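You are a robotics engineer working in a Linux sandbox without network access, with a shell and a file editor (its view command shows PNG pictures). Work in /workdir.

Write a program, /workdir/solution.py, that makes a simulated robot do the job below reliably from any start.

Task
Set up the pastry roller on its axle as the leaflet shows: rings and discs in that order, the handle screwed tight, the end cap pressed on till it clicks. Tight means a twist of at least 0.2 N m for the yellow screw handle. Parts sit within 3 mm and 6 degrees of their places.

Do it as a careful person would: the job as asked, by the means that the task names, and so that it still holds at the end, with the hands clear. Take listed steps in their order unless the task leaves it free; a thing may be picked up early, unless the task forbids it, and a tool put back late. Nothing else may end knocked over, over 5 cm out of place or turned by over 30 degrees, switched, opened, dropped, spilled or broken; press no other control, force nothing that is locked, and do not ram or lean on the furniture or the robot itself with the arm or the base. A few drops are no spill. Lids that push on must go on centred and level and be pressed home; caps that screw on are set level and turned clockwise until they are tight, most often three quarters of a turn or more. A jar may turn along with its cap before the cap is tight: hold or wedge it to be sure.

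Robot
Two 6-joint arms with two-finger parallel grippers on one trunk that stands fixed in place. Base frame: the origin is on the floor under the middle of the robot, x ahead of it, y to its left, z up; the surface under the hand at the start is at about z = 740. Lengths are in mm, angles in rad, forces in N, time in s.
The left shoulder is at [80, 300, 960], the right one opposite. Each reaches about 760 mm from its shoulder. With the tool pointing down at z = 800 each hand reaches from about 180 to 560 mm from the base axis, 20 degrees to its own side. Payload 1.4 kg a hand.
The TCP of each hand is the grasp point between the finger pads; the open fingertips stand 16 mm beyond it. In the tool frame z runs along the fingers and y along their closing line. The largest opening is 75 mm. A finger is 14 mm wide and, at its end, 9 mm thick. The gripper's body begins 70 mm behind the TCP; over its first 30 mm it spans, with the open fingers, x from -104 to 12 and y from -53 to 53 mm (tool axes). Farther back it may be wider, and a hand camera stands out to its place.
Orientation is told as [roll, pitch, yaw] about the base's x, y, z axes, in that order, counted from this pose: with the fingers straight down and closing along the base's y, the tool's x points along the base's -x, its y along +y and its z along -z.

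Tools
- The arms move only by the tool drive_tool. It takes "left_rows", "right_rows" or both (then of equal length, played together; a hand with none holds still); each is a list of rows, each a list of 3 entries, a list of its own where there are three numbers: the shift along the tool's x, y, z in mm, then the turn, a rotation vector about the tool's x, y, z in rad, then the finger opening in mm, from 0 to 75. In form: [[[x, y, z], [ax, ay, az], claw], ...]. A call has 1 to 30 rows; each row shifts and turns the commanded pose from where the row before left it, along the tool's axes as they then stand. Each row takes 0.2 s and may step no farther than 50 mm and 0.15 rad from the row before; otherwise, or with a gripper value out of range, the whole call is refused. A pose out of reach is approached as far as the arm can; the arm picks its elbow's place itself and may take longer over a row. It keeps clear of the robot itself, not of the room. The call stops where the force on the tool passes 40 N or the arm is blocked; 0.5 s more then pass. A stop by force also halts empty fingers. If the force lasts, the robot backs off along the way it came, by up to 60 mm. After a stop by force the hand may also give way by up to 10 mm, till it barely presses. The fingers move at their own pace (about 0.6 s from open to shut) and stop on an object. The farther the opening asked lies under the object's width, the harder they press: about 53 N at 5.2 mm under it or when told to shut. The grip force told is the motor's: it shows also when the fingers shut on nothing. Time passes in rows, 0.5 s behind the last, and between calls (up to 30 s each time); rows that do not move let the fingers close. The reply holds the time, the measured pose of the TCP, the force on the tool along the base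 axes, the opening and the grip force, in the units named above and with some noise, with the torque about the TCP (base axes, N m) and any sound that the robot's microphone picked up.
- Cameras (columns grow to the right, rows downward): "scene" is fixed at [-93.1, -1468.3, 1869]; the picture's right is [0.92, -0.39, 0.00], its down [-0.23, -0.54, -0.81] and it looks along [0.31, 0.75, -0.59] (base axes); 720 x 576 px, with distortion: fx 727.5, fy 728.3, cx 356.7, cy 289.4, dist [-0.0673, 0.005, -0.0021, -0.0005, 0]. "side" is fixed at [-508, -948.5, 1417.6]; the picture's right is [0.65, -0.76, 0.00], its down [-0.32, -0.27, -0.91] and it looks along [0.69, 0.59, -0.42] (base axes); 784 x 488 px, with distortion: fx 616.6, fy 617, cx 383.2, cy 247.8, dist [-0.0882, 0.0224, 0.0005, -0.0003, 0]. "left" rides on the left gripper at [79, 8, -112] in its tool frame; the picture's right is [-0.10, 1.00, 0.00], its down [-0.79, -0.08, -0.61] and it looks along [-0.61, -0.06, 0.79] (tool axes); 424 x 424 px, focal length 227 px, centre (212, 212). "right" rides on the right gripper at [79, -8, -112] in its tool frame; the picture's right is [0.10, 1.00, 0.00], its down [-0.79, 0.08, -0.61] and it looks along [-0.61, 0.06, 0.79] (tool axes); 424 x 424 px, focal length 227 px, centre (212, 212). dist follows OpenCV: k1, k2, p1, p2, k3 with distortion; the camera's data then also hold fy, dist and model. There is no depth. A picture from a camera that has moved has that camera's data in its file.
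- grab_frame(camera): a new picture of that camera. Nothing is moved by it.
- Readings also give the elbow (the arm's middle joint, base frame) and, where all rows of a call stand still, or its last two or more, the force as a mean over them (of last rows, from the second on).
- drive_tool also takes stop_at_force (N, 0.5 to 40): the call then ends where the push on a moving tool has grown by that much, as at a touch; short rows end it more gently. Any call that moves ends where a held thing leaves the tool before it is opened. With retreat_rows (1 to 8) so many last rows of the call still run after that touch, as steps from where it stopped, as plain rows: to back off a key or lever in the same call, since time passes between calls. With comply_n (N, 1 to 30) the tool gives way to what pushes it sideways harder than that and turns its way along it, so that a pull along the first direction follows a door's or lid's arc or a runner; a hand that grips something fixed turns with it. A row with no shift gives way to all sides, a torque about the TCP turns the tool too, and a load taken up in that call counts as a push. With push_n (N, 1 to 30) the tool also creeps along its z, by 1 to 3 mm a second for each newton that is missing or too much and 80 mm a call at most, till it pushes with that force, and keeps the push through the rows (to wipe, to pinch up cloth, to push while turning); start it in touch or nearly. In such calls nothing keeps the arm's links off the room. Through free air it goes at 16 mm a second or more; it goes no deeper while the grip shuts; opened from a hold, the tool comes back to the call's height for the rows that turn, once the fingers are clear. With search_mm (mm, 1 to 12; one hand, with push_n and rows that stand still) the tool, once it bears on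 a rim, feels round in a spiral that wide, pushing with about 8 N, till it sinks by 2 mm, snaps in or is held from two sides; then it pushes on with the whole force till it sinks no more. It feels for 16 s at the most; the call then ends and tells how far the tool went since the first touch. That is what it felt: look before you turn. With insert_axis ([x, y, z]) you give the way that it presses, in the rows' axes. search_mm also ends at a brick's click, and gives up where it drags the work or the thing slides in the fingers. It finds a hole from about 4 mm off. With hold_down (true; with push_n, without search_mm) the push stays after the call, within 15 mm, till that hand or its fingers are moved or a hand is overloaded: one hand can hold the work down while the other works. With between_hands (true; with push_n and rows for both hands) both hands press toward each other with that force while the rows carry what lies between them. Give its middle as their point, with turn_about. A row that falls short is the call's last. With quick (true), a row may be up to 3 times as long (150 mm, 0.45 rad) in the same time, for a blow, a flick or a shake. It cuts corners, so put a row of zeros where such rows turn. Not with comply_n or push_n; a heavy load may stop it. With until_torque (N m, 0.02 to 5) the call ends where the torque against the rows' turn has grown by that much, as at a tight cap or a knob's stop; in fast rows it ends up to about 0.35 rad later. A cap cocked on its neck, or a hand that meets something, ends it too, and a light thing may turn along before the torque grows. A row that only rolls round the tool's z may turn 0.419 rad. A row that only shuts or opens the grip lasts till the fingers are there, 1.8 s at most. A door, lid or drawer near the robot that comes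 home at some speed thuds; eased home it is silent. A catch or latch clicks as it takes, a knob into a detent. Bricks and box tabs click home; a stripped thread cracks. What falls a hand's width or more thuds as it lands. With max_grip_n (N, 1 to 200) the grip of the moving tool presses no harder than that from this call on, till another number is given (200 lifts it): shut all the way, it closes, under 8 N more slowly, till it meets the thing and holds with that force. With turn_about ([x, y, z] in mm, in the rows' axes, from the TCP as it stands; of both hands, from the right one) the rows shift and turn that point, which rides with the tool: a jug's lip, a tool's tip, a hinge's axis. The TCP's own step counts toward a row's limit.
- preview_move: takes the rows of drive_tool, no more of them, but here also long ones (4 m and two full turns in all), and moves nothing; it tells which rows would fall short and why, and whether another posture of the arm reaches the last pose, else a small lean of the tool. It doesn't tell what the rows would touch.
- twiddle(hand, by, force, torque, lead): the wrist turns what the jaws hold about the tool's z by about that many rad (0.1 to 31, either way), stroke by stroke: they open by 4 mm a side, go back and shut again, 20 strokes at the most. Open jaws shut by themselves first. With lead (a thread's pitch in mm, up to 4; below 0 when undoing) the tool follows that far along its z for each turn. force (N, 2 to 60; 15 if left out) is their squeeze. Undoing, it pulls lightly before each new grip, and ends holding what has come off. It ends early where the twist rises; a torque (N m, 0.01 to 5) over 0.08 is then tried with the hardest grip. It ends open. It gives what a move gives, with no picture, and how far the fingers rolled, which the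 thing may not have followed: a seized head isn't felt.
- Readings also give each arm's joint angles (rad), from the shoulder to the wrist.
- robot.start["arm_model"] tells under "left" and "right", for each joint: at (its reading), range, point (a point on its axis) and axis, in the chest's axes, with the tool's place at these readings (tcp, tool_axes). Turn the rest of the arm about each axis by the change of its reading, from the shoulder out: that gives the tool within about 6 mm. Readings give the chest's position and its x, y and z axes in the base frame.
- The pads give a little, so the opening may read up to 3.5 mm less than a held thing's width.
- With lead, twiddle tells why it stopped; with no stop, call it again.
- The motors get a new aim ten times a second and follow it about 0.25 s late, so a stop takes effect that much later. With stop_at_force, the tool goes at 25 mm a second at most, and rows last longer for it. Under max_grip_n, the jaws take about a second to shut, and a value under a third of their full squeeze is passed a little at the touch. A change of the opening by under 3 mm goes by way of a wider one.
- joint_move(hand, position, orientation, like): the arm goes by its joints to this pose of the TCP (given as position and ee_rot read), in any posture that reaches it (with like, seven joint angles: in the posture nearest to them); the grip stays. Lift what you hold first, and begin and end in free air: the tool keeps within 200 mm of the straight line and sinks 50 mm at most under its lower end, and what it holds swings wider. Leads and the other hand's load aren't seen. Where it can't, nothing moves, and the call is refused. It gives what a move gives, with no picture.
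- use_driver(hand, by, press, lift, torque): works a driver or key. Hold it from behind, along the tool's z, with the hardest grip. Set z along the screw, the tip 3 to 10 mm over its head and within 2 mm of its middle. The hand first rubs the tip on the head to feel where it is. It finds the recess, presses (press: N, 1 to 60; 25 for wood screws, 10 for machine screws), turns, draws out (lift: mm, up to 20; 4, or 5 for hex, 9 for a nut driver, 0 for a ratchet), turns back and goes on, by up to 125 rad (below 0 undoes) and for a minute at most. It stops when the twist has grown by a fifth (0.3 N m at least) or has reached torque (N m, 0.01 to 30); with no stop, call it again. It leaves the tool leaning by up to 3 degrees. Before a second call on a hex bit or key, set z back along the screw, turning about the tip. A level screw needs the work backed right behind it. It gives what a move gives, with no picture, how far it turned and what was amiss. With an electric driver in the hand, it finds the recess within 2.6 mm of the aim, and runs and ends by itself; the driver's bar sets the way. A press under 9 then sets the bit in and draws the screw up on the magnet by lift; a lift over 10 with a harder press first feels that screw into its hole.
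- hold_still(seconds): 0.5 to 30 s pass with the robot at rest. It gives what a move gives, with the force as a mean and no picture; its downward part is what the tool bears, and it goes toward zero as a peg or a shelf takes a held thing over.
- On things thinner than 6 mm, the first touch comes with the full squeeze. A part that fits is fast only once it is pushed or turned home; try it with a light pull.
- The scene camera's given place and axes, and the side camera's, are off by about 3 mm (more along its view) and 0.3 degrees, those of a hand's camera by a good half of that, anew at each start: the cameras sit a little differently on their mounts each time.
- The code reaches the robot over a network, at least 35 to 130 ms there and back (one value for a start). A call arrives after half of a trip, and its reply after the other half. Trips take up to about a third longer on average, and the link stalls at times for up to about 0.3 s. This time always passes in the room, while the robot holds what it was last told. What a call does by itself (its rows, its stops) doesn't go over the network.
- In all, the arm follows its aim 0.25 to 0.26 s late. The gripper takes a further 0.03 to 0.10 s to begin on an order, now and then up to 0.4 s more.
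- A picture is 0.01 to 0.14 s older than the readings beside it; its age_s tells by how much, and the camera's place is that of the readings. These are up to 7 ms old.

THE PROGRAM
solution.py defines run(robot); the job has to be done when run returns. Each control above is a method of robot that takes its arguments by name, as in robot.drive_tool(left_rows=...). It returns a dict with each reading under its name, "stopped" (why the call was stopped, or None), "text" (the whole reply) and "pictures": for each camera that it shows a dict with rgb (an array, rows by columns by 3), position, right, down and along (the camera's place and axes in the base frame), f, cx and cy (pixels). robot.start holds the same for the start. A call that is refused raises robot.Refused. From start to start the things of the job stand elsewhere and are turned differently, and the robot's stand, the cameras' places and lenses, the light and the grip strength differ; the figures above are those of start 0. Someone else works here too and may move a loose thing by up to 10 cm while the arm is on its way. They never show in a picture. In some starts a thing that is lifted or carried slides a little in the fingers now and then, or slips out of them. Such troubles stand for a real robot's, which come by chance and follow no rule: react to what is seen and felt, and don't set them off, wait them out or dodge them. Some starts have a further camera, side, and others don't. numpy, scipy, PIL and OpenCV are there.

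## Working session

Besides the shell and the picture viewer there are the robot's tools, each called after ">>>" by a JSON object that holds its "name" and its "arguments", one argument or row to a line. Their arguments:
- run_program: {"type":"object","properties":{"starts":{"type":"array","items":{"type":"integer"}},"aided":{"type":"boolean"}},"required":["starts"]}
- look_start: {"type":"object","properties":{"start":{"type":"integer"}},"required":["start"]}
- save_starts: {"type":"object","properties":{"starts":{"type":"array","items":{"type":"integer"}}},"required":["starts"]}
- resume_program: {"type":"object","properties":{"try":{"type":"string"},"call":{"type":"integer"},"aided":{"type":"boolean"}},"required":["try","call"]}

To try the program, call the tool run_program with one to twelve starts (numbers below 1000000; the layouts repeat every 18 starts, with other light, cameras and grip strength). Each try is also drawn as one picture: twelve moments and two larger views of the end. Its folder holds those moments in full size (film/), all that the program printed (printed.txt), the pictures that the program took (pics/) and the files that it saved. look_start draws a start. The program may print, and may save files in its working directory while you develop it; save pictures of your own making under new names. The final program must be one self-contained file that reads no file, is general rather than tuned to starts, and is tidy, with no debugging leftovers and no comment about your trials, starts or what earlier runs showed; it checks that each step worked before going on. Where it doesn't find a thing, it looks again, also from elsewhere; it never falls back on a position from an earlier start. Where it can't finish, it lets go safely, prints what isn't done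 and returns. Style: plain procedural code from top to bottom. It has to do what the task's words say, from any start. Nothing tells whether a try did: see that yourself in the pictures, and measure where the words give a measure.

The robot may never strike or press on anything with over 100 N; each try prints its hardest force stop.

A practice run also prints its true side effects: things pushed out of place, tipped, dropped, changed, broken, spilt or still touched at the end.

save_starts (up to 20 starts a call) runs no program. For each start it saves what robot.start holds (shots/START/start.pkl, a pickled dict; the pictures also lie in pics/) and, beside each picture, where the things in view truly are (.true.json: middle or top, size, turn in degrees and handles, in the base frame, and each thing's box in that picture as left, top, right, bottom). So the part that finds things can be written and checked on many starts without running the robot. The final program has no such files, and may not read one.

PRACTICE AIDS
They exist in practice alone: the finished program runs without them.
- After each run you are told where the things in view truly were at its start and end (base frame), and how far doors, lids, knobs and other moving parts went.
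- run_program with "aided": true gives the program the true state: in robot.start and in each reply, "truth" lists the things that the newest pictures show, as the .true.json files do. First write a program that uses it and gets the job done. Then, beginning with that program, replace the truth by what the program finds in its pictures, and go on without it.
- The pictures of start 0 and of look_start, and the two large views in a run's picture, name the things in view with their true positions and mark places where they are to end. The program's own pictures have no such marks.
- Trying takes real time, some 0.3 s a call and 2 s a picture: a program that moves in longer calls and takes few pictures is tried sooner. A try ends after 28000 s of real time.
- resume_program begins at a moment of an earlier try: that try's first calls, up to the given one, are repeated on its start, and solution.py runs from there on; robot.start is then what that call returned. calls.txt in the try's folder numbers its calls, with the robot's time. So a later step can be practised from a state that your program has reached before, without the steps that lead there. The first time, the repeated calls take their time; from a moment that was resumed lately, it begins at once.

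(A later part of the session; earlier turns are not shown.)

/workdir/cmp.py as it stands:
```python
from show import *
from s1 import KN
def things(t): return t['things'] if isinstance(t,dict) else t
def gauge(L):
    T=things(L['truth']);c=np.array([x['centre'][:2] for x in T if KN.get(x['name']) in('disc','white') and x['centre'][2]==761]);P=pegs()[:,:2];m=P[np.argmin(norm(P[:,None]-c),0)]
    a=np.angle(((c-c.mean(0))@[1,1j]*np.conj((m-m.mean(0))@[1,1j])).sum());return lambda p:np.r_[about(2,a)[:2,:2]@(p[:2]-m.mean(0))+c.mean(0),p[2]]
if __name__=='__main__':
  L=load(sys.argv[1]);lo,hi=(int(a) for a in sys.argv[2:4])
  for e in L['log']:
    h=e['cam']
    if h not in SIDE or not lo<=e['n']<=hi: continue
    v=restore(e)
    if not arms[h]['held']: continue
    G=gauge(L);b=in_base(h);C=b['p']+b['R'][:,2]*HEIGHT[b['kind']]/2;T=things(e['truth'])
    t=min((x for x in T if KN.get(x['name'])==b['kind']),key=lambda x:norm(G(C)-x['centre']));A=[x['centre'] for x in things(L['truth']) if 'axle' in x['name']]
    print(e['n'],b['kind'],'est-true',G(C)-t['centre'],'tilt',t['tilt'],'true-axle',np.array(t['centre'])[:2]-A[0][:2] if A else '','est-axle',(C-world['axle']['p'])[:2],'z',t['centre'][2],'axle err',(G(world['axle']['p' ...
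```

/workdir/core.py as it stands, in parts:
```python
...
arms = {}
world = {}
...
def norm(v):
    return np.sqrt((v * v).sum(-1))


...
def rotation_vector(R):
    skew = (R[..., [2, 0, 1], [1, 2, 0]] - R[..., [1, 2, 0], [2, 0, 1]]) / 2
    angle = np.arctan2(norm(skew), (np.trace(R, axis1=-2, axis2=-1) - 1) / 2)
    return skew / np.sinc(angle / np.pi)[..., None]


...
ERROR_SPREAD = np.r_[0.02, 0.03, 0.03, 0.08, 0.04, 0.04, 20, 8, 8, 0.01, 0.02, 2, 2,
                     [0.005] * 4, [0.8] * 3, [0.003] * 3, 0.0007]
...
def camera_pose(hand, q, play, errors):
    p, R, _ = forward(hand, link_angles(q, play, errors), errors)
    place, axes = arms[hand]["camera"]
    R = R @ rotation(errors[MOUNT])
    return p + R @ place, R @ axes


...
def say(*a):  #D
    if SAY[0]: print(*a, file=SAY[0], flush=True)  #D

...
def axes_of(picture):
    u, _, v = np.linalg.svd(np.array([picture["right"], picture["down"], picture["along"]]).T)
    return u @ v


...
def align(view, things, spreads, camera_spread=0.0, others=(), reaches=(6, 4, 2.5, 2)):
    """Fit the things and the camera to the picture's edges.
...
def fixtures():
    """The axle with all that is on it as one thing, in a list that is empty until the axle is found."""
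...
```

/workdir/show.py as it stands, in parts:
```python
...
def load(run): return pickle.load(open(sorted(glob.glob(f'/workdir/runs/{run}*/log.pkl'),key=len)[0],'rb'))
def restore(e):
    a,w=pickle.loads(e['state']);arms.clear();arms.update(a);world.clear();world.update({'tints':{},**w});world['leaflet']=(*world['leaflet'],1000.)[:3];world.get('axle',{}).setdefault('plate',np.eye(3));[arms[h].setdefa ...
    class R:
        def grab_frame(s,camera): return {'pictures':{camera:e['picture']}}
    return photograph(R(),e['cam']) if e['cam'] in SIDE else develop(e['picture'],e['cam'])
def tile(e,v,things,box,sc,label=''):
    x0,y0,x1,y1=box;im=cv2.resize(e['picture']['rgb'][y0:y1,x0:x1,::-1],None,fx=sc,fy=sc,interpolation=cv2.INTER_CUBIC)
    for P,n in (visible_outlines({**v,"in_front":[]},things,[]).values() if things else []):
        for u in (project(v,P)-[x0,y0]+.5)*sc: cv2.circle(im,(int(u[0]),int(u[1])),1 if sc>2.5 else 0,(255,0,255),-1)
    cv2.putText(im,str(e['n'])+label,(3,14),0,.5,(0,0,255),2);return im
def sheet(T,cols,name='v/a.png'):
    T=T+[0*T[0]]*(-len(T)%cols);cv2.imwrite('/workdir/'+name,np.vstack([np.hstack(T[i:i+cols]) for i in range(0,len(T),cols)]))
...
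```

View /workdir/v/a.png

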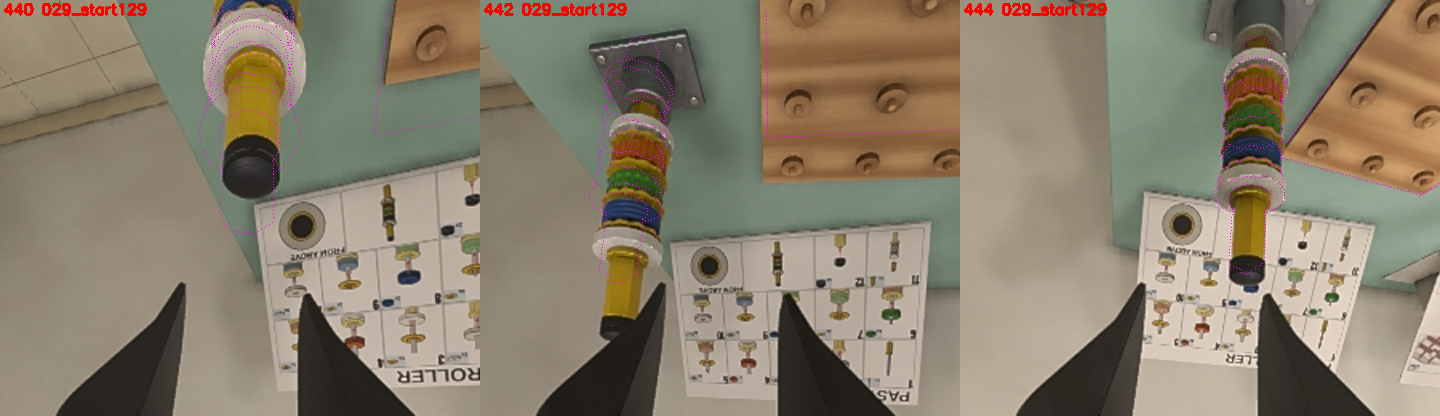

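```bash
cd /workdir && cat show.py && cat > t64.py <<'E'
from cmp import *
L=load('029_start129')
for n,name,kw,text in L['calls']:
    if 436<=n<=444:
        print(n,name,{k:(len(v) if isinstance(v,list) else v) for k,v in kw.items()})
        print('   ',[l for l in text.split('\n') if l.startswith('right') or l.startswith('clock') or 'age' in l])
for e in L['log']:
    if e['n'] in (432,440,442,444):
        v=restore(e);print(e['n'],v['q'],arms['right']['q'],{k:x for k,x in e['picture'].items() if k!='rgb'})
E
python3 t64.py
```

```text
# show.py run n1,n2,.. [x0,y0,x1,y1] [scale] [cols] [raw]
from core import *
import pickle,sys,glob
def load(run): return pickle.load(open(sorted(glob.glob(f'/workdir/runs/{run}*/log.pkl'),key=len)[0],'rb'))
def restore(e):
    a,w=pickle.loads(e['state']);arms.clear();arms.update(a);world.clear();world.update({'tints':{},**w});world['leaflet']=(*world['leaflet'],1000.)[:3];world.get('axle',{}).setdefault('plate',np.eye(3));[arms[h].setdefault('failed grasps',[]) for h in arms]
    class R:
        def grab_frame(s,camera): return {'pictures':{camera:e['picture']}}
    return photograph(R(),e['cam']) if e['cam'] in SIDE else develop(e['picture'],e['cam'])
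def tile(e,v,things,box,sc,label=''):
    x0,y0,x1,y1=box;im=cv2.resize(e['picture']['rgb'][y0:y1,x0:x1,::-1],None,fx=sc,fy=sc,interpolation=cv2.INTER_CUBIC)
    for P,n in (visible_outlines({**v,"in_front":[]},things,[]).values() if things else []):
        for u in (project(v,P)-[x0,y0]+.5)*sc: cv2.circle(im,(int(u[0]),int(u[1])),1 if sc>2.5 else 0,(255,0,255),-1)
    cv2.putText(im,str(e['n'])+label,(3,14),0,.5,(0,0,255),2);return im
def sheet(T,cols,name='v/a.png'):
    T=T+[0*T[0]]*(-len(T)%cols);cv2.imwrite('/workdir/'+name,np.vstack([np.hstack(T[i:i+cols]) for i in range(0,len(T),cols)]))
if __name__=='__main__':
    L=load(sys.argv[1]);ns=list(map(int,sys.argv[2].split(',')));a=sys.argv[3:]+[None]*4
    box=list(map(int,a[0].split(','))) if a[0] else [0,0,424,300];sc=float(a[1] or 1);T=[]
    for e in L['log']:
        if e['n'] in ns:
            v=restore(e);h=e['cam'];th=[world['board']]+fixtures()+world['parts']
            if h in SIDE and arms[h]['held']: th.append(in_base(h))
            T.append(tile(e,v,[] if a[3] else th,box,sc))
    sheet(T,int(a[2] or 3))
436 drive_tool {'right_rows': 5}
    ['clock: 936.6', 'right_position: [517.0, -108.9, 994.5]', 'right_ee_rot: [-0.051, -0.454, 0.527]', 'right_wrist_force: [0.4, 0.4, 12.5]', 'right_mean force: [-0.53, -0.04, 13.29]', 'right_ft_torque: [-0.05, 0.09, 0.0]', 'right_width: 26.4', 'right_gripper_force: 58.1', 'right_joint angles: [0.405, 0.672, 0.0, 0.888, 1.126, 1.567, -0.11]', 'right_elbow: [227.9, -227.2, 1167.5]', "right joints allow a turn about the tool's z of: [2.269, -1.92]"]
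437 drive_tool {'right_rows': 3}
    ['clock: 937.8', 'right_position: [517.9, -109.1, 996.2]', 'right_ee_rot: [-0.054, -0.457, 0.529]', 'right_wrist_force: [-0.7, -1.0, 0.2]', 'right_ft_torque: [-0.05, -0.03, 0.0]', 'right_width: 26.4', 'right_gripper_force: 58.0', 'right_joint angles: [0.405, 0.672, 0.0, 0.881, 1.127, 1.569, -0.112]', 'right_elbow: [227.9, -227.2, 1167.5]', "right joints allow a turn about the tool's z of: [2.269, -1.92]"]
438 drive_tool {'right_rows': 2, 'max_grip_n': 200}
    ['clock: 939.0', 'right_position: [518.0, -109.2, 996.2]', 'right_ee_rot: [-0.052, -0.459, 0.527]', 'right_wrist_force: [-0.4, 0.0, 0.1]', 'right_mean force: [-0.1, 0.41, 0.17]', 'right_ft_torque: [0.02, -0.01, -0.03]', 'right_width: 48.2', 'right_gripper_force: 0.0', 'right_joint angles: [0.403, 0.672, 0.0, 0.881, 1.127, 1.569, -0.112]', 'right_elbow: [227.4, -230.1, 1168.5]', "right joints allow a turn about the tool's z of: [2.269, -1.92]"]
439 drive_tool {'right_rows': 5}
    ['clock: 940.6', 'right_position: [504.4, -115.7, 1051.2]', 'right_ee_rot: [-0.051, -0.445, 0.527]', 'right_wrist_force: [0.6, 0.2, 0.5]', 'right_ft_torque: [-0.01, 0.05, -0.04]', 'right_width: 48.2', 'right_gripper_force: 0.1', 'right_joint angles: [0.403, 0.785, 0.0, 0.436, 1.471, 1.567, -0.112]', 'right_elbow: [253.0, -219.2, 1144.4]', "right joints allow a turn about the tool's z of: [2.269, -1.92]"]
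440 grab_frame {'camera': 'right'}
    []
441 drive_tool {'right_rows': 12}
    ['clock: 943.9', 'right_position: [366.2, -111.0, 1037.2]', 'right_ee_rot: [-0.096, -0.677, 0.653]', 'right_wrist_force: [-0.5, -0.8, -2.1]', 'right_mean force: [0.36, -0.21, -1.21]', 'right_ft_torque: [0.02, -0.01, 0.01]', 'right_width: 48.2', 'right_gripper_force: 0.1', 'right_joint angles: [0.583, -0.106, 0.0, 1.805, 0.763, 1.623, -0.054]', 'right_elbow: [51.9, -303.3, 1225.7]', "right joints allow a turn about the tool's z of: [2.094, -2.094]"]
442 grab_frame {'camera': 'right'}
    []
443 drive_tool {'right_rows': 11}
    ['clock: 947.6', 'right_position: [472.2, -226.8, 1058.6]', 'right_ee_rot: [-0.04, -0.668, 1.025]', 'right_wrist_force: [-3.2, 0.7, -1.1]', 'right_mean force: [-2.99, 0.49, -2.33]', 'right_ft_torque: [-0.04, -0.01, -0.03]', 'right_width: 48.2', 'right_gripper_force: 0.0', 'right_joint angles: [0.049, 0.295, 0.0, 1.234, 1.161, 1.059, -0.841]', 'right_elbow: [156.1, -295.4, 1213.1]', "right joints allow a turn about the tool's z of: [2.967, -1.222]"]
444 grab_frame {'camera': 'right'}
    []
432 [ 0.4  0.7  0.8  1.2  1.6 -0.1] [ 0.4  0.7  0.7  1.2  1.6 -0.1] {'position': array([ 414.9, -170.8, 1077.1]), 'right': array([-0.6,  0.8, -0.1]), 'down': array([0.3, 0.3, 0.9]), 'along': array([ 0.8,  0.5, -0.4]), 'f': 227.0, 'cx': 212.0, 'cy': 212.0, 'age_s': 0.04}
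440 [ 0.4  0.8  0.4  1.5  1.6 -0.1] [ 0.4  0.8  0.4  1.5  1.6 -0.1] {'position': array([ 402.7, -178.3, 1117.1]), 'right': array([-0.6,  0.8, -0.1]), 'down': array([0.3, 0.3, 0.9]), 'along': array([ 0.8,  0.5, -0.5]), 'f': 227.0, 'cx': 212.0, 'cy': 212.0, 'age_s': 0.028}
442 [ 0.6 -0.1  1.8  0.8  1.6 -0.1] [ 0.6 -0.1  1.8  0.8  1.6 -0.1] {'position': array([ 259.8, -189.9, 1074.9]), 'right': array([-0.6,  0.8, -0.1]), 'down': array([0.1, 0.2, 1. ]), 'along': array([ 0.8,  0.6, -0.2]), 'f': 227.0, 'cx': 212.0, 'cy': 212.0, 'age_s': 0.027}
444 [ 0.   0.3  1.2  1.2  1.1 -0.8] [ 0.   0.3  1.2  1.2  1.1 -0.8] {'position': array([ 407.1, -342. , 1097.6]), 'right': array([-0.9,  0.5, -0.1]), 'down': array([0. , 0.3, 1. ]), 'along': array([ 0.5,  0.8, -0.2]), 'f': 227.0, 'cx': 212.0, 'cy': 212.0, 'age_s': 0.02}
```

```bash
cd /workdir && cat > t64.py <<'E'
from cmp import *
np.set_printoptions(precision=3)
L=load('029_start129')
T=[]
for e in L['log']:
    if e['n'] in (430,432,440,442,444):
        v=restore(e);a=arms['right'];print(e['n'],v['q'],a['q'],v['play'])
        P=e['picture'];print('  model-told',v['p']-P['position'],np.degrees(rotation_vector(v['R']@axes_of(P).T)))
        print('  errors',a['errors']/ERROR_SPREAD)
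        th=[world['board']]+fixtures()
        T.append(tile(e,v,th,[0,0,424,424],1.1,''))
sheet(T,3)
E
python3 t64.py
```

```text
430 [ 0.401  0.765  0.568  1.331  1.567 -0.116] [ 0.401  0.773  0.553  1.34   1.566 -0.113] 0.6033862063107842
  model-told [-20.55    5.26   -0.256] [ 4.598 -1.522 -5.301]
  errors [-0.44   0.358 -0.584 -0.652 -0.532  2.646 -1.065 -0.588  0.186 -0.559 -0.301 -0.691 -0.707  0.508 -0.275 -0.419 -0.775  0.048 -1.187 -0.326 -0.402  1.68   0.291  0.234]
432 [ 0.409  0.708  0.76   1.219  1.576 -0.115] [ 0.41   0.716  0.745  1.227  1.574 -0.113] 1.0
  model-told [-20.184   4.746  -0.185] [ 4.553 -1.595 -5.458]
  errors [-0.443  0.408 -0.604 -0.638 -0.531  2.643 -1.073 -0.601  0.163 -0.508 -0.318 -0.727 -0.777  0.447 -0.229 -0.783 -0.798  0.02  -1.198 -0.336 -0.408  1.738  0.292  0.374]
440 [ 0.402  0.784  0.449  1.469  1.569 -0.113] [ 0.403  0.785  0.436  1.471  1.567 -0.112] -1.0
  model-told [-21.655   6.675  -1.081] [ 4.448 -1.575 -5.211]
  errors [-0.443  0.408 -0.604 -0.638 -0.531  2.643 -1.073 -0.601  0.163 -0.508 -0.318 -0.727 -0.777  0.447 -0.229 -0.783 -0.798  0.02  -1.198 -0.336 -0.408  1.738  0.292  0.374]
442 [ 0.583 -0.11   1.809  0.76   1.625 -0.055] [ 0.583 -0.106  1.805  0.763  1.623 -0.054] 0.48198947802411685
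  model-told [-20.5     8.546   3.467] [ 5.736 -0.494 -4.347]
  errors [-0.443  0.408 -0.604 -0.638 -0.531  2.643 -1.073 -0.601  0.163 -0.508 -0.318 -0.727 -0.777  0.447 -0.229 -0.783 -0.798  0.02  -1.198 -0.336 -0.408  1.738  0.292  0.374]
444 [ 0.047  0.292  1.24   1.157  1.058 -0.845] [ 0.049  0.295  1.234  1.161  1.059 -0.841] -0.6741414307218059
  model-told [-21.764  -0.843   3.952] [ 3.061 -0.324 -4.465]
  errors [-0.439  0.466 -0.68  -0.64  -0.542  2.642 -1.08  -0.634  0.16  -0.529 -0.331 -0.617 -0.776  0.212 -0.215 -0.57  -1.226 -0.015 -1.162 -0.331 -0.347  1.686  0.288  0.346]
```

View /workdir/v/a.png

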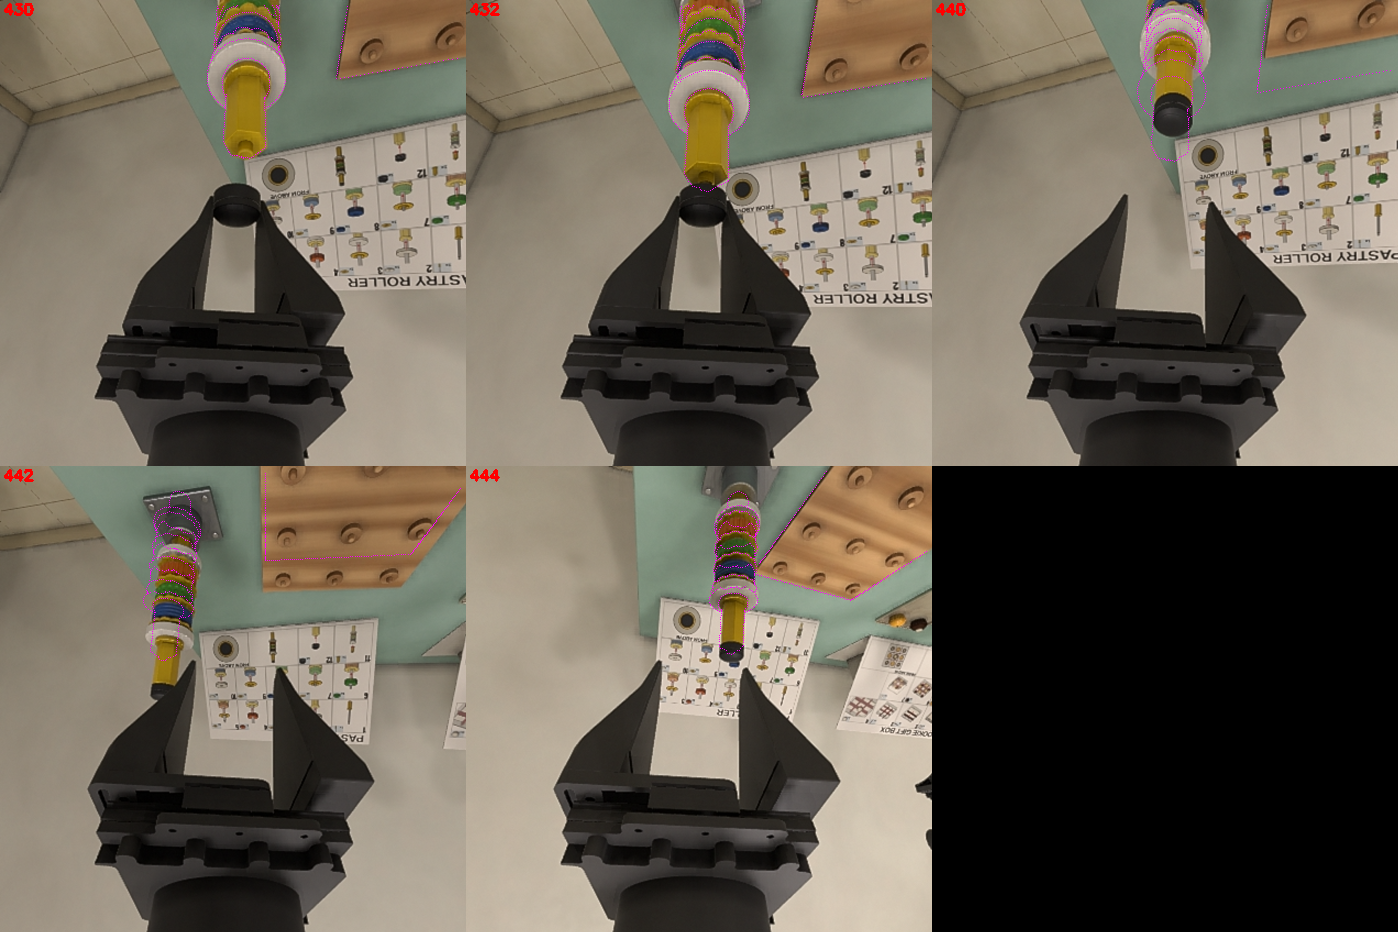

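```bash
cd /workdir && cat > t64.py <<'E'
from cmp import *
np.set_printoptions(precision=3)
L=load('029_start129')
for e in L['log']:
    if e['n'] in (440,442):
        v=restore(e);a=arms['right'];th=[world['board']]+fixtures()
        for j in (1,2,3):
            res=[]
            for d in np.arange(-.25,.26,.01):
                p,R=camera_pose('right',v['q']+d*np.eye(6)[j],v['play'],a['errors'])
                s,_,sh,_=align({**v,'p':p,'R':R},th,[0.,[1,1,0,0,0,0]],[1]*3+[.004]*3,(),(3,2))
                res.append((s['support'],round(d,2),sh.round(2)))
            print(e['n'],j,max(res,key=lambda r:r[0]))
E
python3 t64.py
python3 - <<'E'
import glob,re,numpy as np
def vecs(l): return [np.array(x.replace(',',' ').split(),float) for x in re.findall(r'\[([-\d\.e\+ ,]+)\]',l)]
for f in sorted(glob.glob('/workdir/runs/02[5-9]*/say.txt')):
    n=0;k=0
    for l in open(f):
        m=re.match(r' \[(\d+)\]',l)
        if m:n=int(m.group(1))
        if l.startswith('  refit'): k=int(l.split()[1])
        if l.startswith('  bearing') and k>10:
            v=vecs(l)
            if len(v)>2 and (np.linalg.norm(v[1])>2 or v[2].max()<.5): print(f.split('/')[-2],n,k,l.strip())
E
```

```text
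440 1 (np.float64(147.0), np.float64(-0.08), array([0.98, 0.3 ]))
440 2 (np.float64(181.0), np.float64(-0.07), array([0.97, 0.44]))
440 3 (np.float64(175.0), np.float64(-0.07), array([0.98, 0.44]))
442 1 (np.float64(407.0), np.float64(0.09), array([0.97, 0.48]))
442 2 (np.float64(413.0), np.float64(0.06), array([0.98, 0.51]))
442 3 (np.float64(265.0), np.float64(0.08), array([0.64, 0.33]))
025_start102 80 17 bearing [-7.55 -1.58 -0.47] [0.63 1.26 1.7 ] [0.82 0.65 1.   1.   0.93] [393, 440, 434]
025_start102 105 12 bearing [0. 0. 0.] [0. 0. 0.] [0. 0. 0. 0. 0.] [0]
025_start102 265 19 bearing [0. 0. 0.] [0. 0. 0.] [0. 0.] [0]
025_start102 284 20 bearing [ 0.31  0.74 -5.16] [-1.57 -0.34 -0.23] [0.   0.49] [246]
025_start102 296 20 bearing [ 1.11 -0.32  4.07] [0.01 1.88 0.19] [0.  0.4] [115]
025_start102 405 20 bearing [0. 0. 0.] [0. 0. 0.] [0. 0.] [0]
025_start102 414 20 bearing [-0.33 -1.04 -0.41] [-0.1   0.36  1.47] [0.   0.47] [210]
025_start104 83 16 bearing [0. 0. 0.] [0. 0. 0.] [0. 0. 0. 0. 0.] [0]
025_start104 129 19 bearing [0.98 1.01 0.44] [-1.99  0.96  1.19] [0.   0.32 0.   0.  ] [155]
025_start104 181 22 bearing [ 4.44 -5.04  1.44] [ 2.52 -2.03 -1.41] [0.93 0.   0.98] [231, 234, 234]
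025_start104 207 12 bearing [0. 0. 0.] [0. 0. 0.] [0. 0. 0.] [0]
025_start104 209 12 bearing [0. 0. 0.] [0. 0. 0.] [0. 0. 0.] [0]
025_start104 258 15 bearing [-0.96  0.62  2.56] [ 0.58 -0.35 -0.13] [0.   0.49] [58]
025_start104 292 23 bearing [-0.51  3.75  3.26] [-1.03  0.39  1.64] [0.47 0.45] [187]
025_start104 411 24 bearing [0. 0. 0.] [0. 0. 0.] [0. 0.] [0]
025_start105 148 22 bearing [0. 0. 0.] [0. 0. 0.] [0. 0. 0. 0.] [0]
025_start105 225 12 bearing [0. 0. 0.] [0. 0. 0.] [0. 0. 0.] [0]
025_start105 312 17 bearing [0. 0. 0.] [0. 0. 0.] [0. 0.] [0]
025_start105 321 17 bearing [ 0.6  -0.07  0.87] [-0.01  0.63 -0.  ] [0.   0.44] [165]
025_start105 434 17 bearing [0. 0. 0.] [0. 0. 0.] [0. 0.] [0]
025_start107 84 17 bearing [-0.75  5.93 -4.55] [ 0.53 -4.15 -0.11] [0.79 0.6  0.53 0.98 0.98] [33, 397, 392]
025_start107 109 12 bearing [0. 0. 0.] [0. 0. 0.] [0. 0. 0. 0. 0.] [0]
025_start107 217 20 bearing [0. 0. 0.] [0. 0. 0.] [0. 0. 0.] [0]
025_start107 256 22 bearing [0. 0. 0.] [0. 0. 0.] [0. 0.] [0]
025_start107 279 23 bearing [0.14 0.08 0.47] [-0.12  0.16 -0.23] [0.47 0.  ] [47]
025_start107 290 24 bearing [0.06 0.57 1.12] [-0.12  0.08 -0.09] [0.   0.47] [246]
025_start107 304 24 bearing [0. 0. 0.] [0. 0. 0.] [0. 0.] [0]
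025_start107 427 18 bearing [0. 0. 0.] [0. 0. 0.] [0. 0.] [0]
025_start107 436 18 bearing [ 0.72 -0.85  0.66] [ 0.42  0.34 -0.05] [0.   0.42] [157]
025_start107 460 18 bearing [ 0.45 -0.39  1.47] [0.01 0.22 0.02] [0.   0.48] [75]
025_start107 469 18 bearing [ 0.43 -0.57  1.17] [ 0.18  0.15 -0.5 ] [0.   0.41] [143]
025_start116 75 16 bearing [ 9.7  -0.31  3.29] [ 2.05  2.27 -2.47] [0.88 0.   0.93 0.97 1.  ] [298, 297, 300]
025_start116 257 16 bearing [ 0.64 -0.73  1.37] [-0.52  0.52 -0.03] [0.   0.49] [29]
025_start116 505 26 bearing [0. 0. 0.] [0. 0. 0.] [0. 0.] [0]
025_start116 514 26 bearing [-0.18 -1.32  1.42] [0.31 0.61 1.31] [0.   0.45] [156]
025_start90 80 20 bearing [0. 0. 0.] [0. 0. 0.] [0. 0. 0. 0. 0.] [0]
025_start90 125 23 bearing [0. 0. 0.] [0. 0. 0.] [0. 0. 0. 0.] [0]
025_start90 219 30 bearing [0. 0. 0.] [0. 0. 0.] [0. 0.] [0]
025_start90 241 31 bearing [-0.13  0.15  3.17] [-0.22  0.36 -0.08] [0.   0.38] [174]
025_start90 243 31 bearing [ 0.32 -0.7  -0.46] [0.32 0.34 0.9 ] [0.   0.31] [126]
025_start90 252 32 bearing [-11.82  -4.4    1.3 ] [-3.1   3.43  3.75] [1.   0.52] [231, 313, 317]
025_start90 279 12 bearing [0. 0. 0.] [0. 0. 0.] [0. 0.] [0]
025_start90 285 14 bearing [0. 0. 0.] [0. 0. 0.] [0. 0.] [0]
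025_start90 290 15 bearing [0. 0. 0.] [0. 0. 0.] [0. 0.] [0]
025_start90 292 15 bearing [0. 0. 0.] [0. 0. 0.] [0. 0.] [0]
025_start90 320 27 bearing [1.26 1.76 2.7 ] [0.42 0.82 0.36] [0.   0.42] [205]
025_start90 322 27 bearing [0. 0. 0.] [0. 0. 0.] [0. 0.] [0]
025_start92 30 12 bearing [0. 0. 0.] [0. 0. 0.] [0. 0. 0. 0. 0. 0.] [0]
025_start92 74 15 bearing [ 1.31  0.65 -0.27] [ 0.02 -0.07 -0.39] [0.   0.   0.17 0.   0.  ] [2]
025_start92 84 16 bearing [0. 0. 0.] [0. 0. 0.] [0. 0. 0. 0. 0.] [0]
025_start92 178 23 bearing [-4.12 -4.84 -1.34] [0.4  1.66 1.23] [0.94 0.   1.  ] [232, 232, 233]
025_start92 203 12 bearing [0. 0. 0.] [0. 0. 0.] [0. 0. 0.] [0]
025_start92 205 12 bearing [0. 0. 0.] [0. 0. 0.] [0. 0. 0.] [0]
025_start92 207 12 bearing [0. 0. 0.] [0. 0. 0.] [0. 0. 0.] [0]
025_start92 254 25 bearing [-1.83  1.14  2.01] [-0.38 -0.09 -0.26] [0.   0.49] [115]
025_start92 281 26 bearing [0. 0. 0.] [0. 0. 0.] [0. 0.] [0]
025_start92 295 26 bearing [ 1.47 -0.72  1.66] [ 0.62  0.65 -0.38] [0.   0.37] [105]
025_start92 525 26 bearing [-1.37 -2.32  2.82] [-0.26 -0.42 -0.63] [0.35 0.3 ] [134]
025_start94 122 20 bearing [-4.55  0.4  -2.44] [-2.7  -0.26  3.54] [0.94 0.66 0.93 0.96] [257, 368, 370]
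025_start94 198 16 bearing [0. 0. 0.] [0. 0. 0.] [0. 0. 0.] [0]
025_start94 244 19 bearing [0. 0. 0.] [0. 0. 0.] [0. 0.] [0]
025_start95 27 12 bearing [0. 0. 0.] [0. 0. 0.] [0. 0. 0. 0. 0. 0.] [0]
025_start95 139 24 bearing [ 7.82 -5.15  0.89] [ 2.86  1.19 -1.58] [0.9  0.49 0.83 0.68] [270, 273, 275]
025_start95 165 12 bearing [0. 0. 0.] [0. 0. 0.] [0. 0. 0. 0.] [0]
025_start95 176 13 bearing [0. 0. 0.] [0. 0. 0.] [0. 0. 0. 0.] [0]
025_start95 227 26 bearing [0. 0. 0.] [0. 0. 0.] [0. 0. 0.] [0]
025_start95 269 29 bearing [0. 0. 0.] [0. 0. 0.] [0. 0.] [0]
025_start95 296 30 bearing [ 0.29 -0.61  0.47] [-0.23 -0.24  0.53] [0.   0.49] [178]
025_start95 306 30 bearing [ 1.4  -1.31  1.84] [0.64 0.56 0.26] [0.   0.32] [86]
025_start95 325 30 bearing [ 0.58 -0.74  2.96] [0.35 0.32 0.03] [0.   0.41] [138]
025_start95 330 30 bearing [ 0.24 -1.07  2.74] [0.46 0.26 0.02] [0.   0.44] [159]
025_start97 94 18 bearing [0. 0. 0.] [0. 0. 0.] [0. 0. 0. 0. 0.] [0]
025_start97 195 27 bearing [0. 0. 0.] [0. 0. 0.] [0. 0. 0.] [0]
025_start97 242 30 bearing [0. 0. 0.] [0. 0. 0.] [0. 0.] [0]
025_start97 264 31 bearing [9.05 4.74 2.6 ] [ 2.28 -2.38 -3.82] [0.95 0.  ] [188, 190, 187]
025_start97 290 12 bearing [-0.46  1.31  1.19] [ 0.07 -0.81 -0.12] [0.   0.49] [36]
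025_start97 447 33 bearing [1.21 0.47 7.03] [-1.06  1.8   0.3 ] [0.   0.52] [103]
025_start98 34 13 bearing [0. 0. 0.] [0. 0. 0.] [0. 0. 0. 0. 0. 0.] [0]
025_start98 47 13 bearing [0. 0. 0.] [0. 0. 0.] [0. 0. 0. 0. 0. 0.] [0]
025_start98 93 16 bearing [12.47  5.92  2.51] [ 1.59  2.34 -2.66] [0.75 0.   0.98 0.95 1.  ] [277, 271, 269]
025_start98 259 15 bearing [ 2.16 -1.9   2.84] [ 0.34  0.09 -0.01] [0.   0.29] [22]
025_start98 284 26 bearing [ 3.11 -7.16 -2.94] [0.75 2.02 0.17] [0.42 0.32] [122]
025_start98 411 28 bearing [0. 0. 0.] [0. 0. 0.] [0. 0.] [0]
025_start98 420 28 bearing [ 0.02  1.05 -1.11] [-0.87  0.04  0.17] [0.   0.33] [117]
025_start99 29 12 bearing [0. 0. 0.] [0. 0. 0.] [0. 0. 0. 0. 0. 0.] [0]
025_start99 72 15 bearing [0. 0. 0.] [0. 0. 0.] [0. 0. 0. 0. 0.] [0]
025_start99 192 25 bearing [0. 0. 0.] [0. 0. 0.] [0. 0. 0.] [0]
025_start99 261 30 bearing [ 1.49  1.94 -3.32] [0.05 0.38 0.32] [0.   0.26] [8]
025_start99 388 31 bearing [0. 0. 0.] [0. 0. 0.] [0. 0.] [0]
027_start104 34 13 bearing [0. 0. 0.] [0. 0. 0.] [0. 0. 0. 0. 0. 0.] [0]
028_start117 71 16 bearing [0. 0. 0.] [0. 0. 0.] [0. 0. 0. 0. 0.] [0]
028_start117 163 23 bearing [0. 0. 0.] [0. 0. 0.] [0. 0. 0.] [0]
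028_start117 223 28 bearing [ 0.03  1.57 -0.69] [-1.11 -1.63  0.33] [0.   0.34] [32]
028_start117 346 29 bearing [0. 0. 0.] [0. 0. 0.] [0. 0.] [0]
028_start118 116 20 bearing [0. 0. 0.] [0. 0. 0.] [0. 0. 0. 0.] [0]
028_start118 158 23 bearing [0. 0. 0.] [0. 0. 0.] [0. 0. 0.] [0]
028_start118 201 26 bearing [0. 0. 0.] [0. 0. 0.] [0. 0.] [0]
028_start118 221 27 bearing [0. 0. 0.] [0. 0. 0.] [0. 0.] [0]
028_start118 352 28 bearing [0. 0. 0.] [0. 0. 0.] [0. 0.] [0]
028_start119 79 16 bearing [  1.16 -15.72   1.4 ] [-1.13  0.85  3.55] [0.88 0.   0.96 0.94 0.86] [283, 284, 287]
028_start119 272 25 bearing [0. 0. 0.] [0. 0. 0.] [0. 0.] [0]
028_start119 413 26 bearing [0. 0. 0.] [0. 0. 0.] [0. 0.] [0]
028_start119 422 26 bearing [ 0.39 -1.45  5.22] [1.54 1.16 0.72] [0.  0.5] [145]
028_start120 32 12 bearing [0. 0. 0.] [0. 0. 0.] [0. 0. 0. 0. 0. 0.] [0]
028_start120 138 19 bearing [18.84  2.95 -0.1 ] [ 0.64  1.84 -1.48] [0.78 0.46 0.98 0.94] [321, 303, 307]
028_start120 166 13 bearing [0. 0. 0.] [0. 0. 0.] [0. 0. 0. 0.] [0]
028_start120 266 20 bearing [-0.39 -0.66  0.58] [ 0.1  -0.3  -0.11] [0.   0.44] [12]
028_start120 290 21 bearing [ 0.27 -0.41  3.43] [0.81 0.46 0.01] [0.   0.39] [173]
028_start120 300 21 bearing [0.11 0.76 4.29] [-0.43  1.01 -0.44] [0.   0.42] [140]
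028_start120 419 21 bearing [0. 0. 0.] [0. 0. 0.] [0. 0.] [0]
028_start120 443 21 bearing [-0.65 -0.94  1.21] [-0.09  0.12  0.61] [0.   0.48] [232]
028_start121 137 21 bearing [0. 0. 0.] [0. 0. 0.] [0. 0. 0. 0.] [0]
028_start121 191 24 bearing [0. 0. 0.] [0. 0. 0.] [0. 0. 0.] [0]
028_start121 255 29 bearing [0. 0. 0.] [0. 0. 0.] [0. 0.] [0]
028_start121 390 30 bearing [-0.75 -4.06 -0.31] [-0.81 -1.67  1.41] [0.76 0.  ] [157, 158, 158]
028_start121 415 12 bearing [ 0.   -0.45  0.2 ] [ 0.03 -0.03  0.01] [0.3  0.39] [178]
028_start121 415 12 bearing [0.34 0.07 0.67] [ 0.17  0.13 -0.13] [0.36 0.  ] [123]
028_start121 415 12 bearing [ 0.34 -0.3   0.09] [-0.03  0.01 -0.01] [0.27 0.39] [168]
028_start121 415 12 bearing [0.1  0.11 0.6 ] [ 0.16  0.13 -0.09] [0.34 0.  ] [117]
028_start121 417 12 bearing [ 0.47  0.62 -0.68] [ 0.8   0.29 -0.02] [0.   0.29] [15]
028_start121 433 12 bearing [ 0.1   1.33 -0.15] [ 0.24  0.02 -0.27] [0.   0.47] [147]
028_start121 459 12 bearing [ 0.79 -0.57  1.4 ] [ 1.49 -0.79  0.21] [0.   0.39] [31]
028_start122 29 12 bearing [0. 0. 0.] [0. 0. 0.] [0. 0. 0. 0. 0. 0.] [0]
028_start122 77 15 bearing [0. 0. 0.] [0. 0. 0.] [0. 0. 0. 0. 0.] [0]
028_start122 120 18 bearing [0.18 0.82 0.6 ] [-1.52  0.11 -0.3 ] [0.   0.35 0.   0.  ] [139]
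028_start122 167 21 bearing [7.91 1.41 2.87] [ 2.34 -1.75 -1.87] [0.85 0.   0.97] [203, 200, 201]
028_start122 261 17 bearing [-0.01  0.71  0.45] [-0.19 -0.1   0.04] [0.   0.27] [8]
028_start122 402 22 bearing [0. 0. 0.] [0. 0. 0.] [0. 0.] [0]
028_start122 499 22 bearing [ 0.88 -0.59 -3.12] [ 0.1  -0.76  0.16] [0.   0.44] [67]
028_start122 519 22 bearing [ 0.35 -0.97  0.11] [0.05 0.07 0.02] [0.   0.47] [160]
028_start123 146 16 bearing [0. 0. 0.] [0. 0. 0.] [0. 0. 0. 0.] [0]
028_start123 190 19 bearing [0. 0. 0.] [0. 0. 0.] [0. 0. 0.] [0]
028_start123 277 24 bearing [0. 0. 0.] [0. 0. 0.] [0. 0.] [0]
028_start123 286 24 bearing [0.62 0.27 2.9 ] [-0.44  0.96 -0.35] [0.   0.43] [173]
028_start123 419 24 bearing [0. 0. 0.] [0. 0. 0.] [0. 0.] [0]
028_start124 29 12 bearing [0. 0. 0.] [0. 0. 0.] [0. 0. 0. 0. 0. 0.] [0]
028_start124 118 19 bearing [0.46 0.4  1.66] [-0.04  1.01  0.09] [0.   0.44 0.   0.  ] [225]
028_start124 120 19 bearing [0.39 0.35 1.25] [-0.31  0.8   0.47] [0.   0.37 0.   0.  ] [203]
028_start124 233 28 bearing [0. 0. 0.] [0. 0. 0.] [0. 0.] [0]
028_start124 364 29 bearing [0. 0. 0.] [0. 0. 0.] [0. 0.] [0]
028_start125 28 12 bearing [0. 0. 0.] [0. 0. 0.] [0. 0. 0. 0. 0. 0.] [0]
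028_start125 73 15 bearing [-2.78  3.77 -4.28] [ 0.59 -4.07  0.21] [0.78 0.65 0.49 0.98 0.98] [34, 383, 384]
028_start125 98 12 bearing [0. 0. 0.] [0. 0. 0.] [0. 0. 0. 0. 0.] [0]
028_start125 202 20 bearing [0. 0. 0.] [0. 0. 0.] [0. 0. 0.] [0]
028_start125 291 19 bearing [0. 0. 0.] [0. 0. 0.] [0. 0.] [0]
028_start125 423 20 bearing [0. 0. 0.] [0. 0. 0.] [0. 0.] [0]
028_start125 432 20 bearing [ 0.24 -2.13  2.64] [1.12 0.61 0.79] [0.   0.41] [162]
028_start90 86 21 bearing [0. 0. 0.] [0. 0. 0.] [0. 0. 0. 0. 0.] [0]
028_start90 129 24 bearing [0. 0. 0.] [0. 0. 0.] [0. 0. 0. 0.] [0]
028_start90 217 30 bearing [0. 0. 0.] [0. 0. 0.] [0. 0.] [0]
028_start90 238 31 bearing [0.03 0.62 3.19] [-0.55  0.17  0.08] [0.   0.38] [175]
028_start90 240 31 bearing [-0.24 -0.22  0.32] [0.19 0.01 0.24] [0.   0.25] [104]
028_start90 248 32 bearing [0. 0. 0.] [0. 0. 0.] [0. 0.] [0]
028_start90 250 32 bearing [0. 0. 0.] [0. 0. 0.] [0. 0.] [0]
028_start90 255 32 bearing [-10.06  -3.22   1.08] [-3.06  3.34  3.43] [0.99 0.55] [236, 309, 308]
028_start90 280 12 bearing [0. 0. 0.] [0. 0. 0.] [0. 0.] [0]
028_start90 282 12 bearing [0. 0. 0.] [0. 0. 0.] [0. 0.] [0]
028_start90 285 12 bearing [0. 0. 0.] [0. 0. 0.] [0. 0.] [0]
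028_start90 287 12 bearing [0. 0. 0.] [0. 0. 0.] [0. 0.] [0]
028_start90 289 12 bearing [0. 0. 0.] [0. 0. 0.] [0. 0.] [0]
028_start90 291 12 bearing [0. 0. 0.] [0. 0. 0.] [0. 0.] [0]
028_start90 318 23 bearing [-0.91 -3.38  4.35] [3.88 0.53 0.91] [0.   0.19] [94]
028_start90 320 23 bearing [-0.12  0.27 -3.66] [ 0.15 -1.18  0.56] [0.   0.09] [36]
028_start95 118 20 bearing [ 7.55 -5.79  1.  ] [ 2.85  1.18 -1.51] [0.88 0.58 0.83 0.74] [275, 273, 273]
028_start95 143 12 bearing [0. 0. 0.] [0. 0. 0.] [0. 0. 0. 0.] [0]
028_start95 151 12 bearing [  0.55  -5.23 -13.38] [-2.68  0.5  -0.2 ] [0.   0.65 0.   0.  ] [40, 76]
028_start95 153 13 bearing [0. 0. 0.] [0. 0. 0.] [0. 0. 0. 0.] [0]
028_start95 200 22 bearing [0. 0. 0.] [0. 0. 0.] [0. 0. 0.] [0]
028_start95 243 25 bearing [0. 0. 0.] [0. 0. 0.] [0. 0.] [0]
028_start95 405 28 bearing [0. 0. 0.] [0. 0. 0.] [0. 0.] [0]
028_start97 93 18 bearing [0. 0. 0.] [0. 0. 0.] [0. 0. 0. 0. 0.] [0]
028_start97 209 27 bearing [0. 0. 0.] [0. 0. 0.] [0. 0. 0.] [0]
028_start97 254 30 bearing [0. 0. 0.] [0. 0. 0.] [0. 0.] [0]
028_start97 277 31 bearing [7.47 4.57 2.  ] [ 2.28 -2.49 -3.75] [0.96 0.  ] [194, 194, 194]
029_start126 28 12 bearing [0. 0. 0.] [0. 0. 0.] [0. 0. 0. 0. 0. 0.] [0]
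029_start126 81 15 bearing [0. 0. 0.] [0. 0. 0.] [0. 0. 0. 0. 0.] [0]
029_start126 124 18 bearing [0. 0. 0.] [0. 0. 0.] [0. 0. 0. 0.] [0]
029_start126 234 27 bearing [0. 0. 0.] [0. 0. 0.] [0. 0.] [0]
029_start126 361 28 bearing [0. 0. 0.] [0. 0. 0.] [0. 0.] [0]
029_start127 207 18 bearing [ 0.11 -0.12  0.15] [-0.02 -0.02 -0.01] [0.   0.   0.25] [3]
029_start127 252 21 bearing [ 0.63 -0.88  1.71] [-0.63  0.93 -0.01] [0.   0.49] [50]
029_start127 275 22 bearing [0. 0. 0.] [0. 0. 0.] [0. 0.] [0]
029_start127 426 19 bearing [0. 0. 0.] [0. 0. 0.] [0. 0.] [0]
029_start127 436 19 bearing [ 0.32 -0.95  0.59] [ 0.77  0.02 -0.12] [0.   0.41] [129]
029_start128 28 12 bearing [0. 0. 0.] [0. 0. 0.] [0. 0. 0. 0. 0. 0.] [0]
029_start128 73 15 bearing [0. 0. 0.] [0. 0. 0.] [0. 0. 0. 0. 0.] [0]
029_start128 83 16 bearing [0. 0. 0.] [0. 0. 0.] [0. 0. 0. 0. 0.] [0]
029_start128 130 19 bearing [0. 0. 0.] [0. 0. 0.] [0. 0. 0. 0.] [0]
029_start128 139 19 bearing [ 0.87 -0.14  1.63] [-0.22  0.41  0.69] [0.   0.48 0.   0.  ] [98]
029_start128 141 19 bearing [0. 0. 0.] [0. 0. 0.] [0. 0. 0. 0.] [0]
029_start128 182 22 bearing [0. 0. 0.] [0. 0. 0.] [0. 0. 0.] [0]
029_start128 248 26 bearing [0. 0. 0.] [0. 0. 0.] [0. 0.] [0]
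029_start128 390 27 bearing [ 1.29 -0.83  0.32] [-0.06  0.12 -0.01] [0.49 0.38] [207]
029_start129 74 16 bearing [1.77 1.84 0.79] [ 3.99 -0.8  -2.71] [0.88 0.   0.96 0.94 0.98] [309, 314, 315]
029_start129 169 18 bearing [0. 0. 0.] [0. 0. 0.] [0. 0. 0. 0.] [0]
029_start129 260 24 bearing [0. 0. 0.] [0. 0. 0.] [0. 0.] [0]
029_start129 442 29 bearing [32.7  35.72 33.61] [-7.76  9.12 -0.27] [0.72 0.13] [112, 199]
029_start130 36 13 bearing [0. 0. 0.] [0. 0. 0.] [0. 0. 0. 0. 0. 0.] [0]
029_start130 125 20 bearing [-9.95 -6.58 -4.8 ] [-2.59 -0.11  3.5 ] [0.92 0.59 0.97 0.86] [275, 369, 368]
029_start130 197 16 bearing [0. 0. 0.] [0. 0. 0.] [0. 0. 0.] [0]
029_start130 199 16 bearing [0. 0. 0.] [0. 0. 0.] [0. 0. 0.] [0]
029_start131 131 21 bearing [3.67 1.24 2.39] [ 2.69  1.26 -1.69] [0.91 0.09 0.92 0.98] [274, 273, 273]
029_start131 159 12 bearing [0. 0. 0.] [0. 0. 0.] [0. 0. 0. 0.] [0]
029_start131 170 13 bearing [0. 0. 0.] [0. 0. 0.] [0. 0. 0. 0.] [0]
029_start131 217 23 bearing [0. 0. 0.] [0. 0. 0.] [0. 0. 0.] [0]
029_start131 262 26 bearing [0. 0. 0.] [0. 0. 0.] [0. 0.] [0]
029_start131 429 29 bearing [0. 0. 0.] [0. 0. 0.] [0. 0.] [0]
029_start132 71 16 bearing [0. 0. 0.] [0. 0. 0.] [0. 0. 0. 0. 0.] [0]
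029_start132 114 19 bearing [0. 0. 0.] [0. 0. 0.] [0. 0. 0. 0.] [0]
029_start132 123 21 bearing [0. 0. 0.] [0. 0. 0.] [0. 0. 0. 0.] [0]
029_start132 212 28 bearing [0. 0. 0.] [0. 0. 0.] [0. 0.] [0]
029_start132 355 31 bearing [0. 0. 0.] [0. 0. 0.] [0. 0.] [0]
029_start133 104 18 bearing [0. 0. 0.] [0. 0. 0.] [0. 0. 0. 0. 0.] [0]
029_start133 111 18 bearing [0. 0. 0.] [0. 0. 0.] [0. 0. 0. 0. 0.] [0]
029_start133 113 18 bearing [0. 0. 0.] [0. 0. 0.] [0. 0. 0. 0. 0.] [0]
029_start133 204 25 bearing [0. 0. 0.] [0. 0. 0.] [0. 0. 0.] [0]
029_start133 249 28 bearing [0. 0. 0.] [0. 0. 0.] [0. 0.] [0]
029_start133 274 29 bearing [13.36  5.15 -3.39] [ 2.4  -2.42 -4.07] [0.91 0.  ] [190, 186, 185]
029_start133 297 11 bearing [0.03 1.11 2.44] [ 0.21  0.03 -0.1 ] [0.   0.48] [247]
029_start133 297 11 bearing [-0.06  1.16  2.44] [ 0.21  0.03 -0.06] [0.   0.48] [249]
029_start133 297 11 bearing [-0.02  1.12  2.37] [ 0.23  0.04 -0.12] [0.   0.48] [241]
029_start133 299 11 bearing [0. 0. 0.] [0. 0. 0.] [0. 0.] [0]
029_start134 28 12 bearing [0. 0. 0.] [0. 0. 0.] [0. 0. 0. 0. 0. 0.] [0]
029_start134 76 15 bearing [14.41  6.81  4.44] [ 1.67  2.56 -2.61] [0.78 0.   0.88 0.98 0.93] [268, 269, 271]
029_start134 420 29 bearing [0. 0. 0.] [0. 0. 0.] [0. 0.] [0]
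029_start134 429 29 bearing [ 0.51 -1.01  2.48] [0.33 0.59 0.91] [0.   0.43] [127]
029_start135 72 16 bearing [0. 0. 0.] [0. 0. 0.] [0. 0. 0. 0. 0.] [0]
029_start135 74 16 bearing [0. 0. 0.] [0. 0. 0.] [0. 0. 0. 0. 0.] [0]
029_start135 172 23 bearing [0. 0. 0.] [0. 0. 0.] [0. 0. 0.] [0]
029_start135 217 26 bearing [0. 0. 0.] [0. 0. 0.] [0. 0.] [0]
029_start135 365 29 bearing [0. 0. 0.] [0. 0. 0.] [0. 0.] [0]
029_start136 36 13 bearing [0. 0. 0.] [0. 0. 0.] [0. 0. 0. 0. 0. 0.] [0]
029_start136 126 20 bearing [0. 0. 0.] [0. 0. 0.] [0. 0. 0. 0.] [0]
029_start136 172 23 bearing [0. 0. 0.] [0. 0. 0.] [0. 0. 0.] [0]
029_start136 237 28 bearing [0. 0. 0.] [0. 0. 0.] [0. 0.] [0]
029_start136 363 29 bearing [0. 0. 0.] [0. 0. 0.] [0. 0.] [0]
029_start90 74 16 bearing [0. 0. 0.] [0. 0. 0.] [0. 0. 0. 0. 0.] [0]
029_start90 118 19 bearing [0. 0. 0.] [0. 0. 0.] [0. 0. 0. 0.] [0]
029_start90 165 22 bearing [-1.3   1.49 -0.02] [ 0.18 -0.27  0.13] [0.   0.49 0.  ] [86]
029_start90 207 25 bearing [0. 0. 0.] [0. 0. 0.] [0. 0.] [0]
029_start90 229 26 bearing [0. 0. 0.] [0. 0. 0.] [0. 0.] [0]
029_start90 381 27 bearing [0. 0. 0.] [0. 0. 0.] [0. 0.] [0]
```

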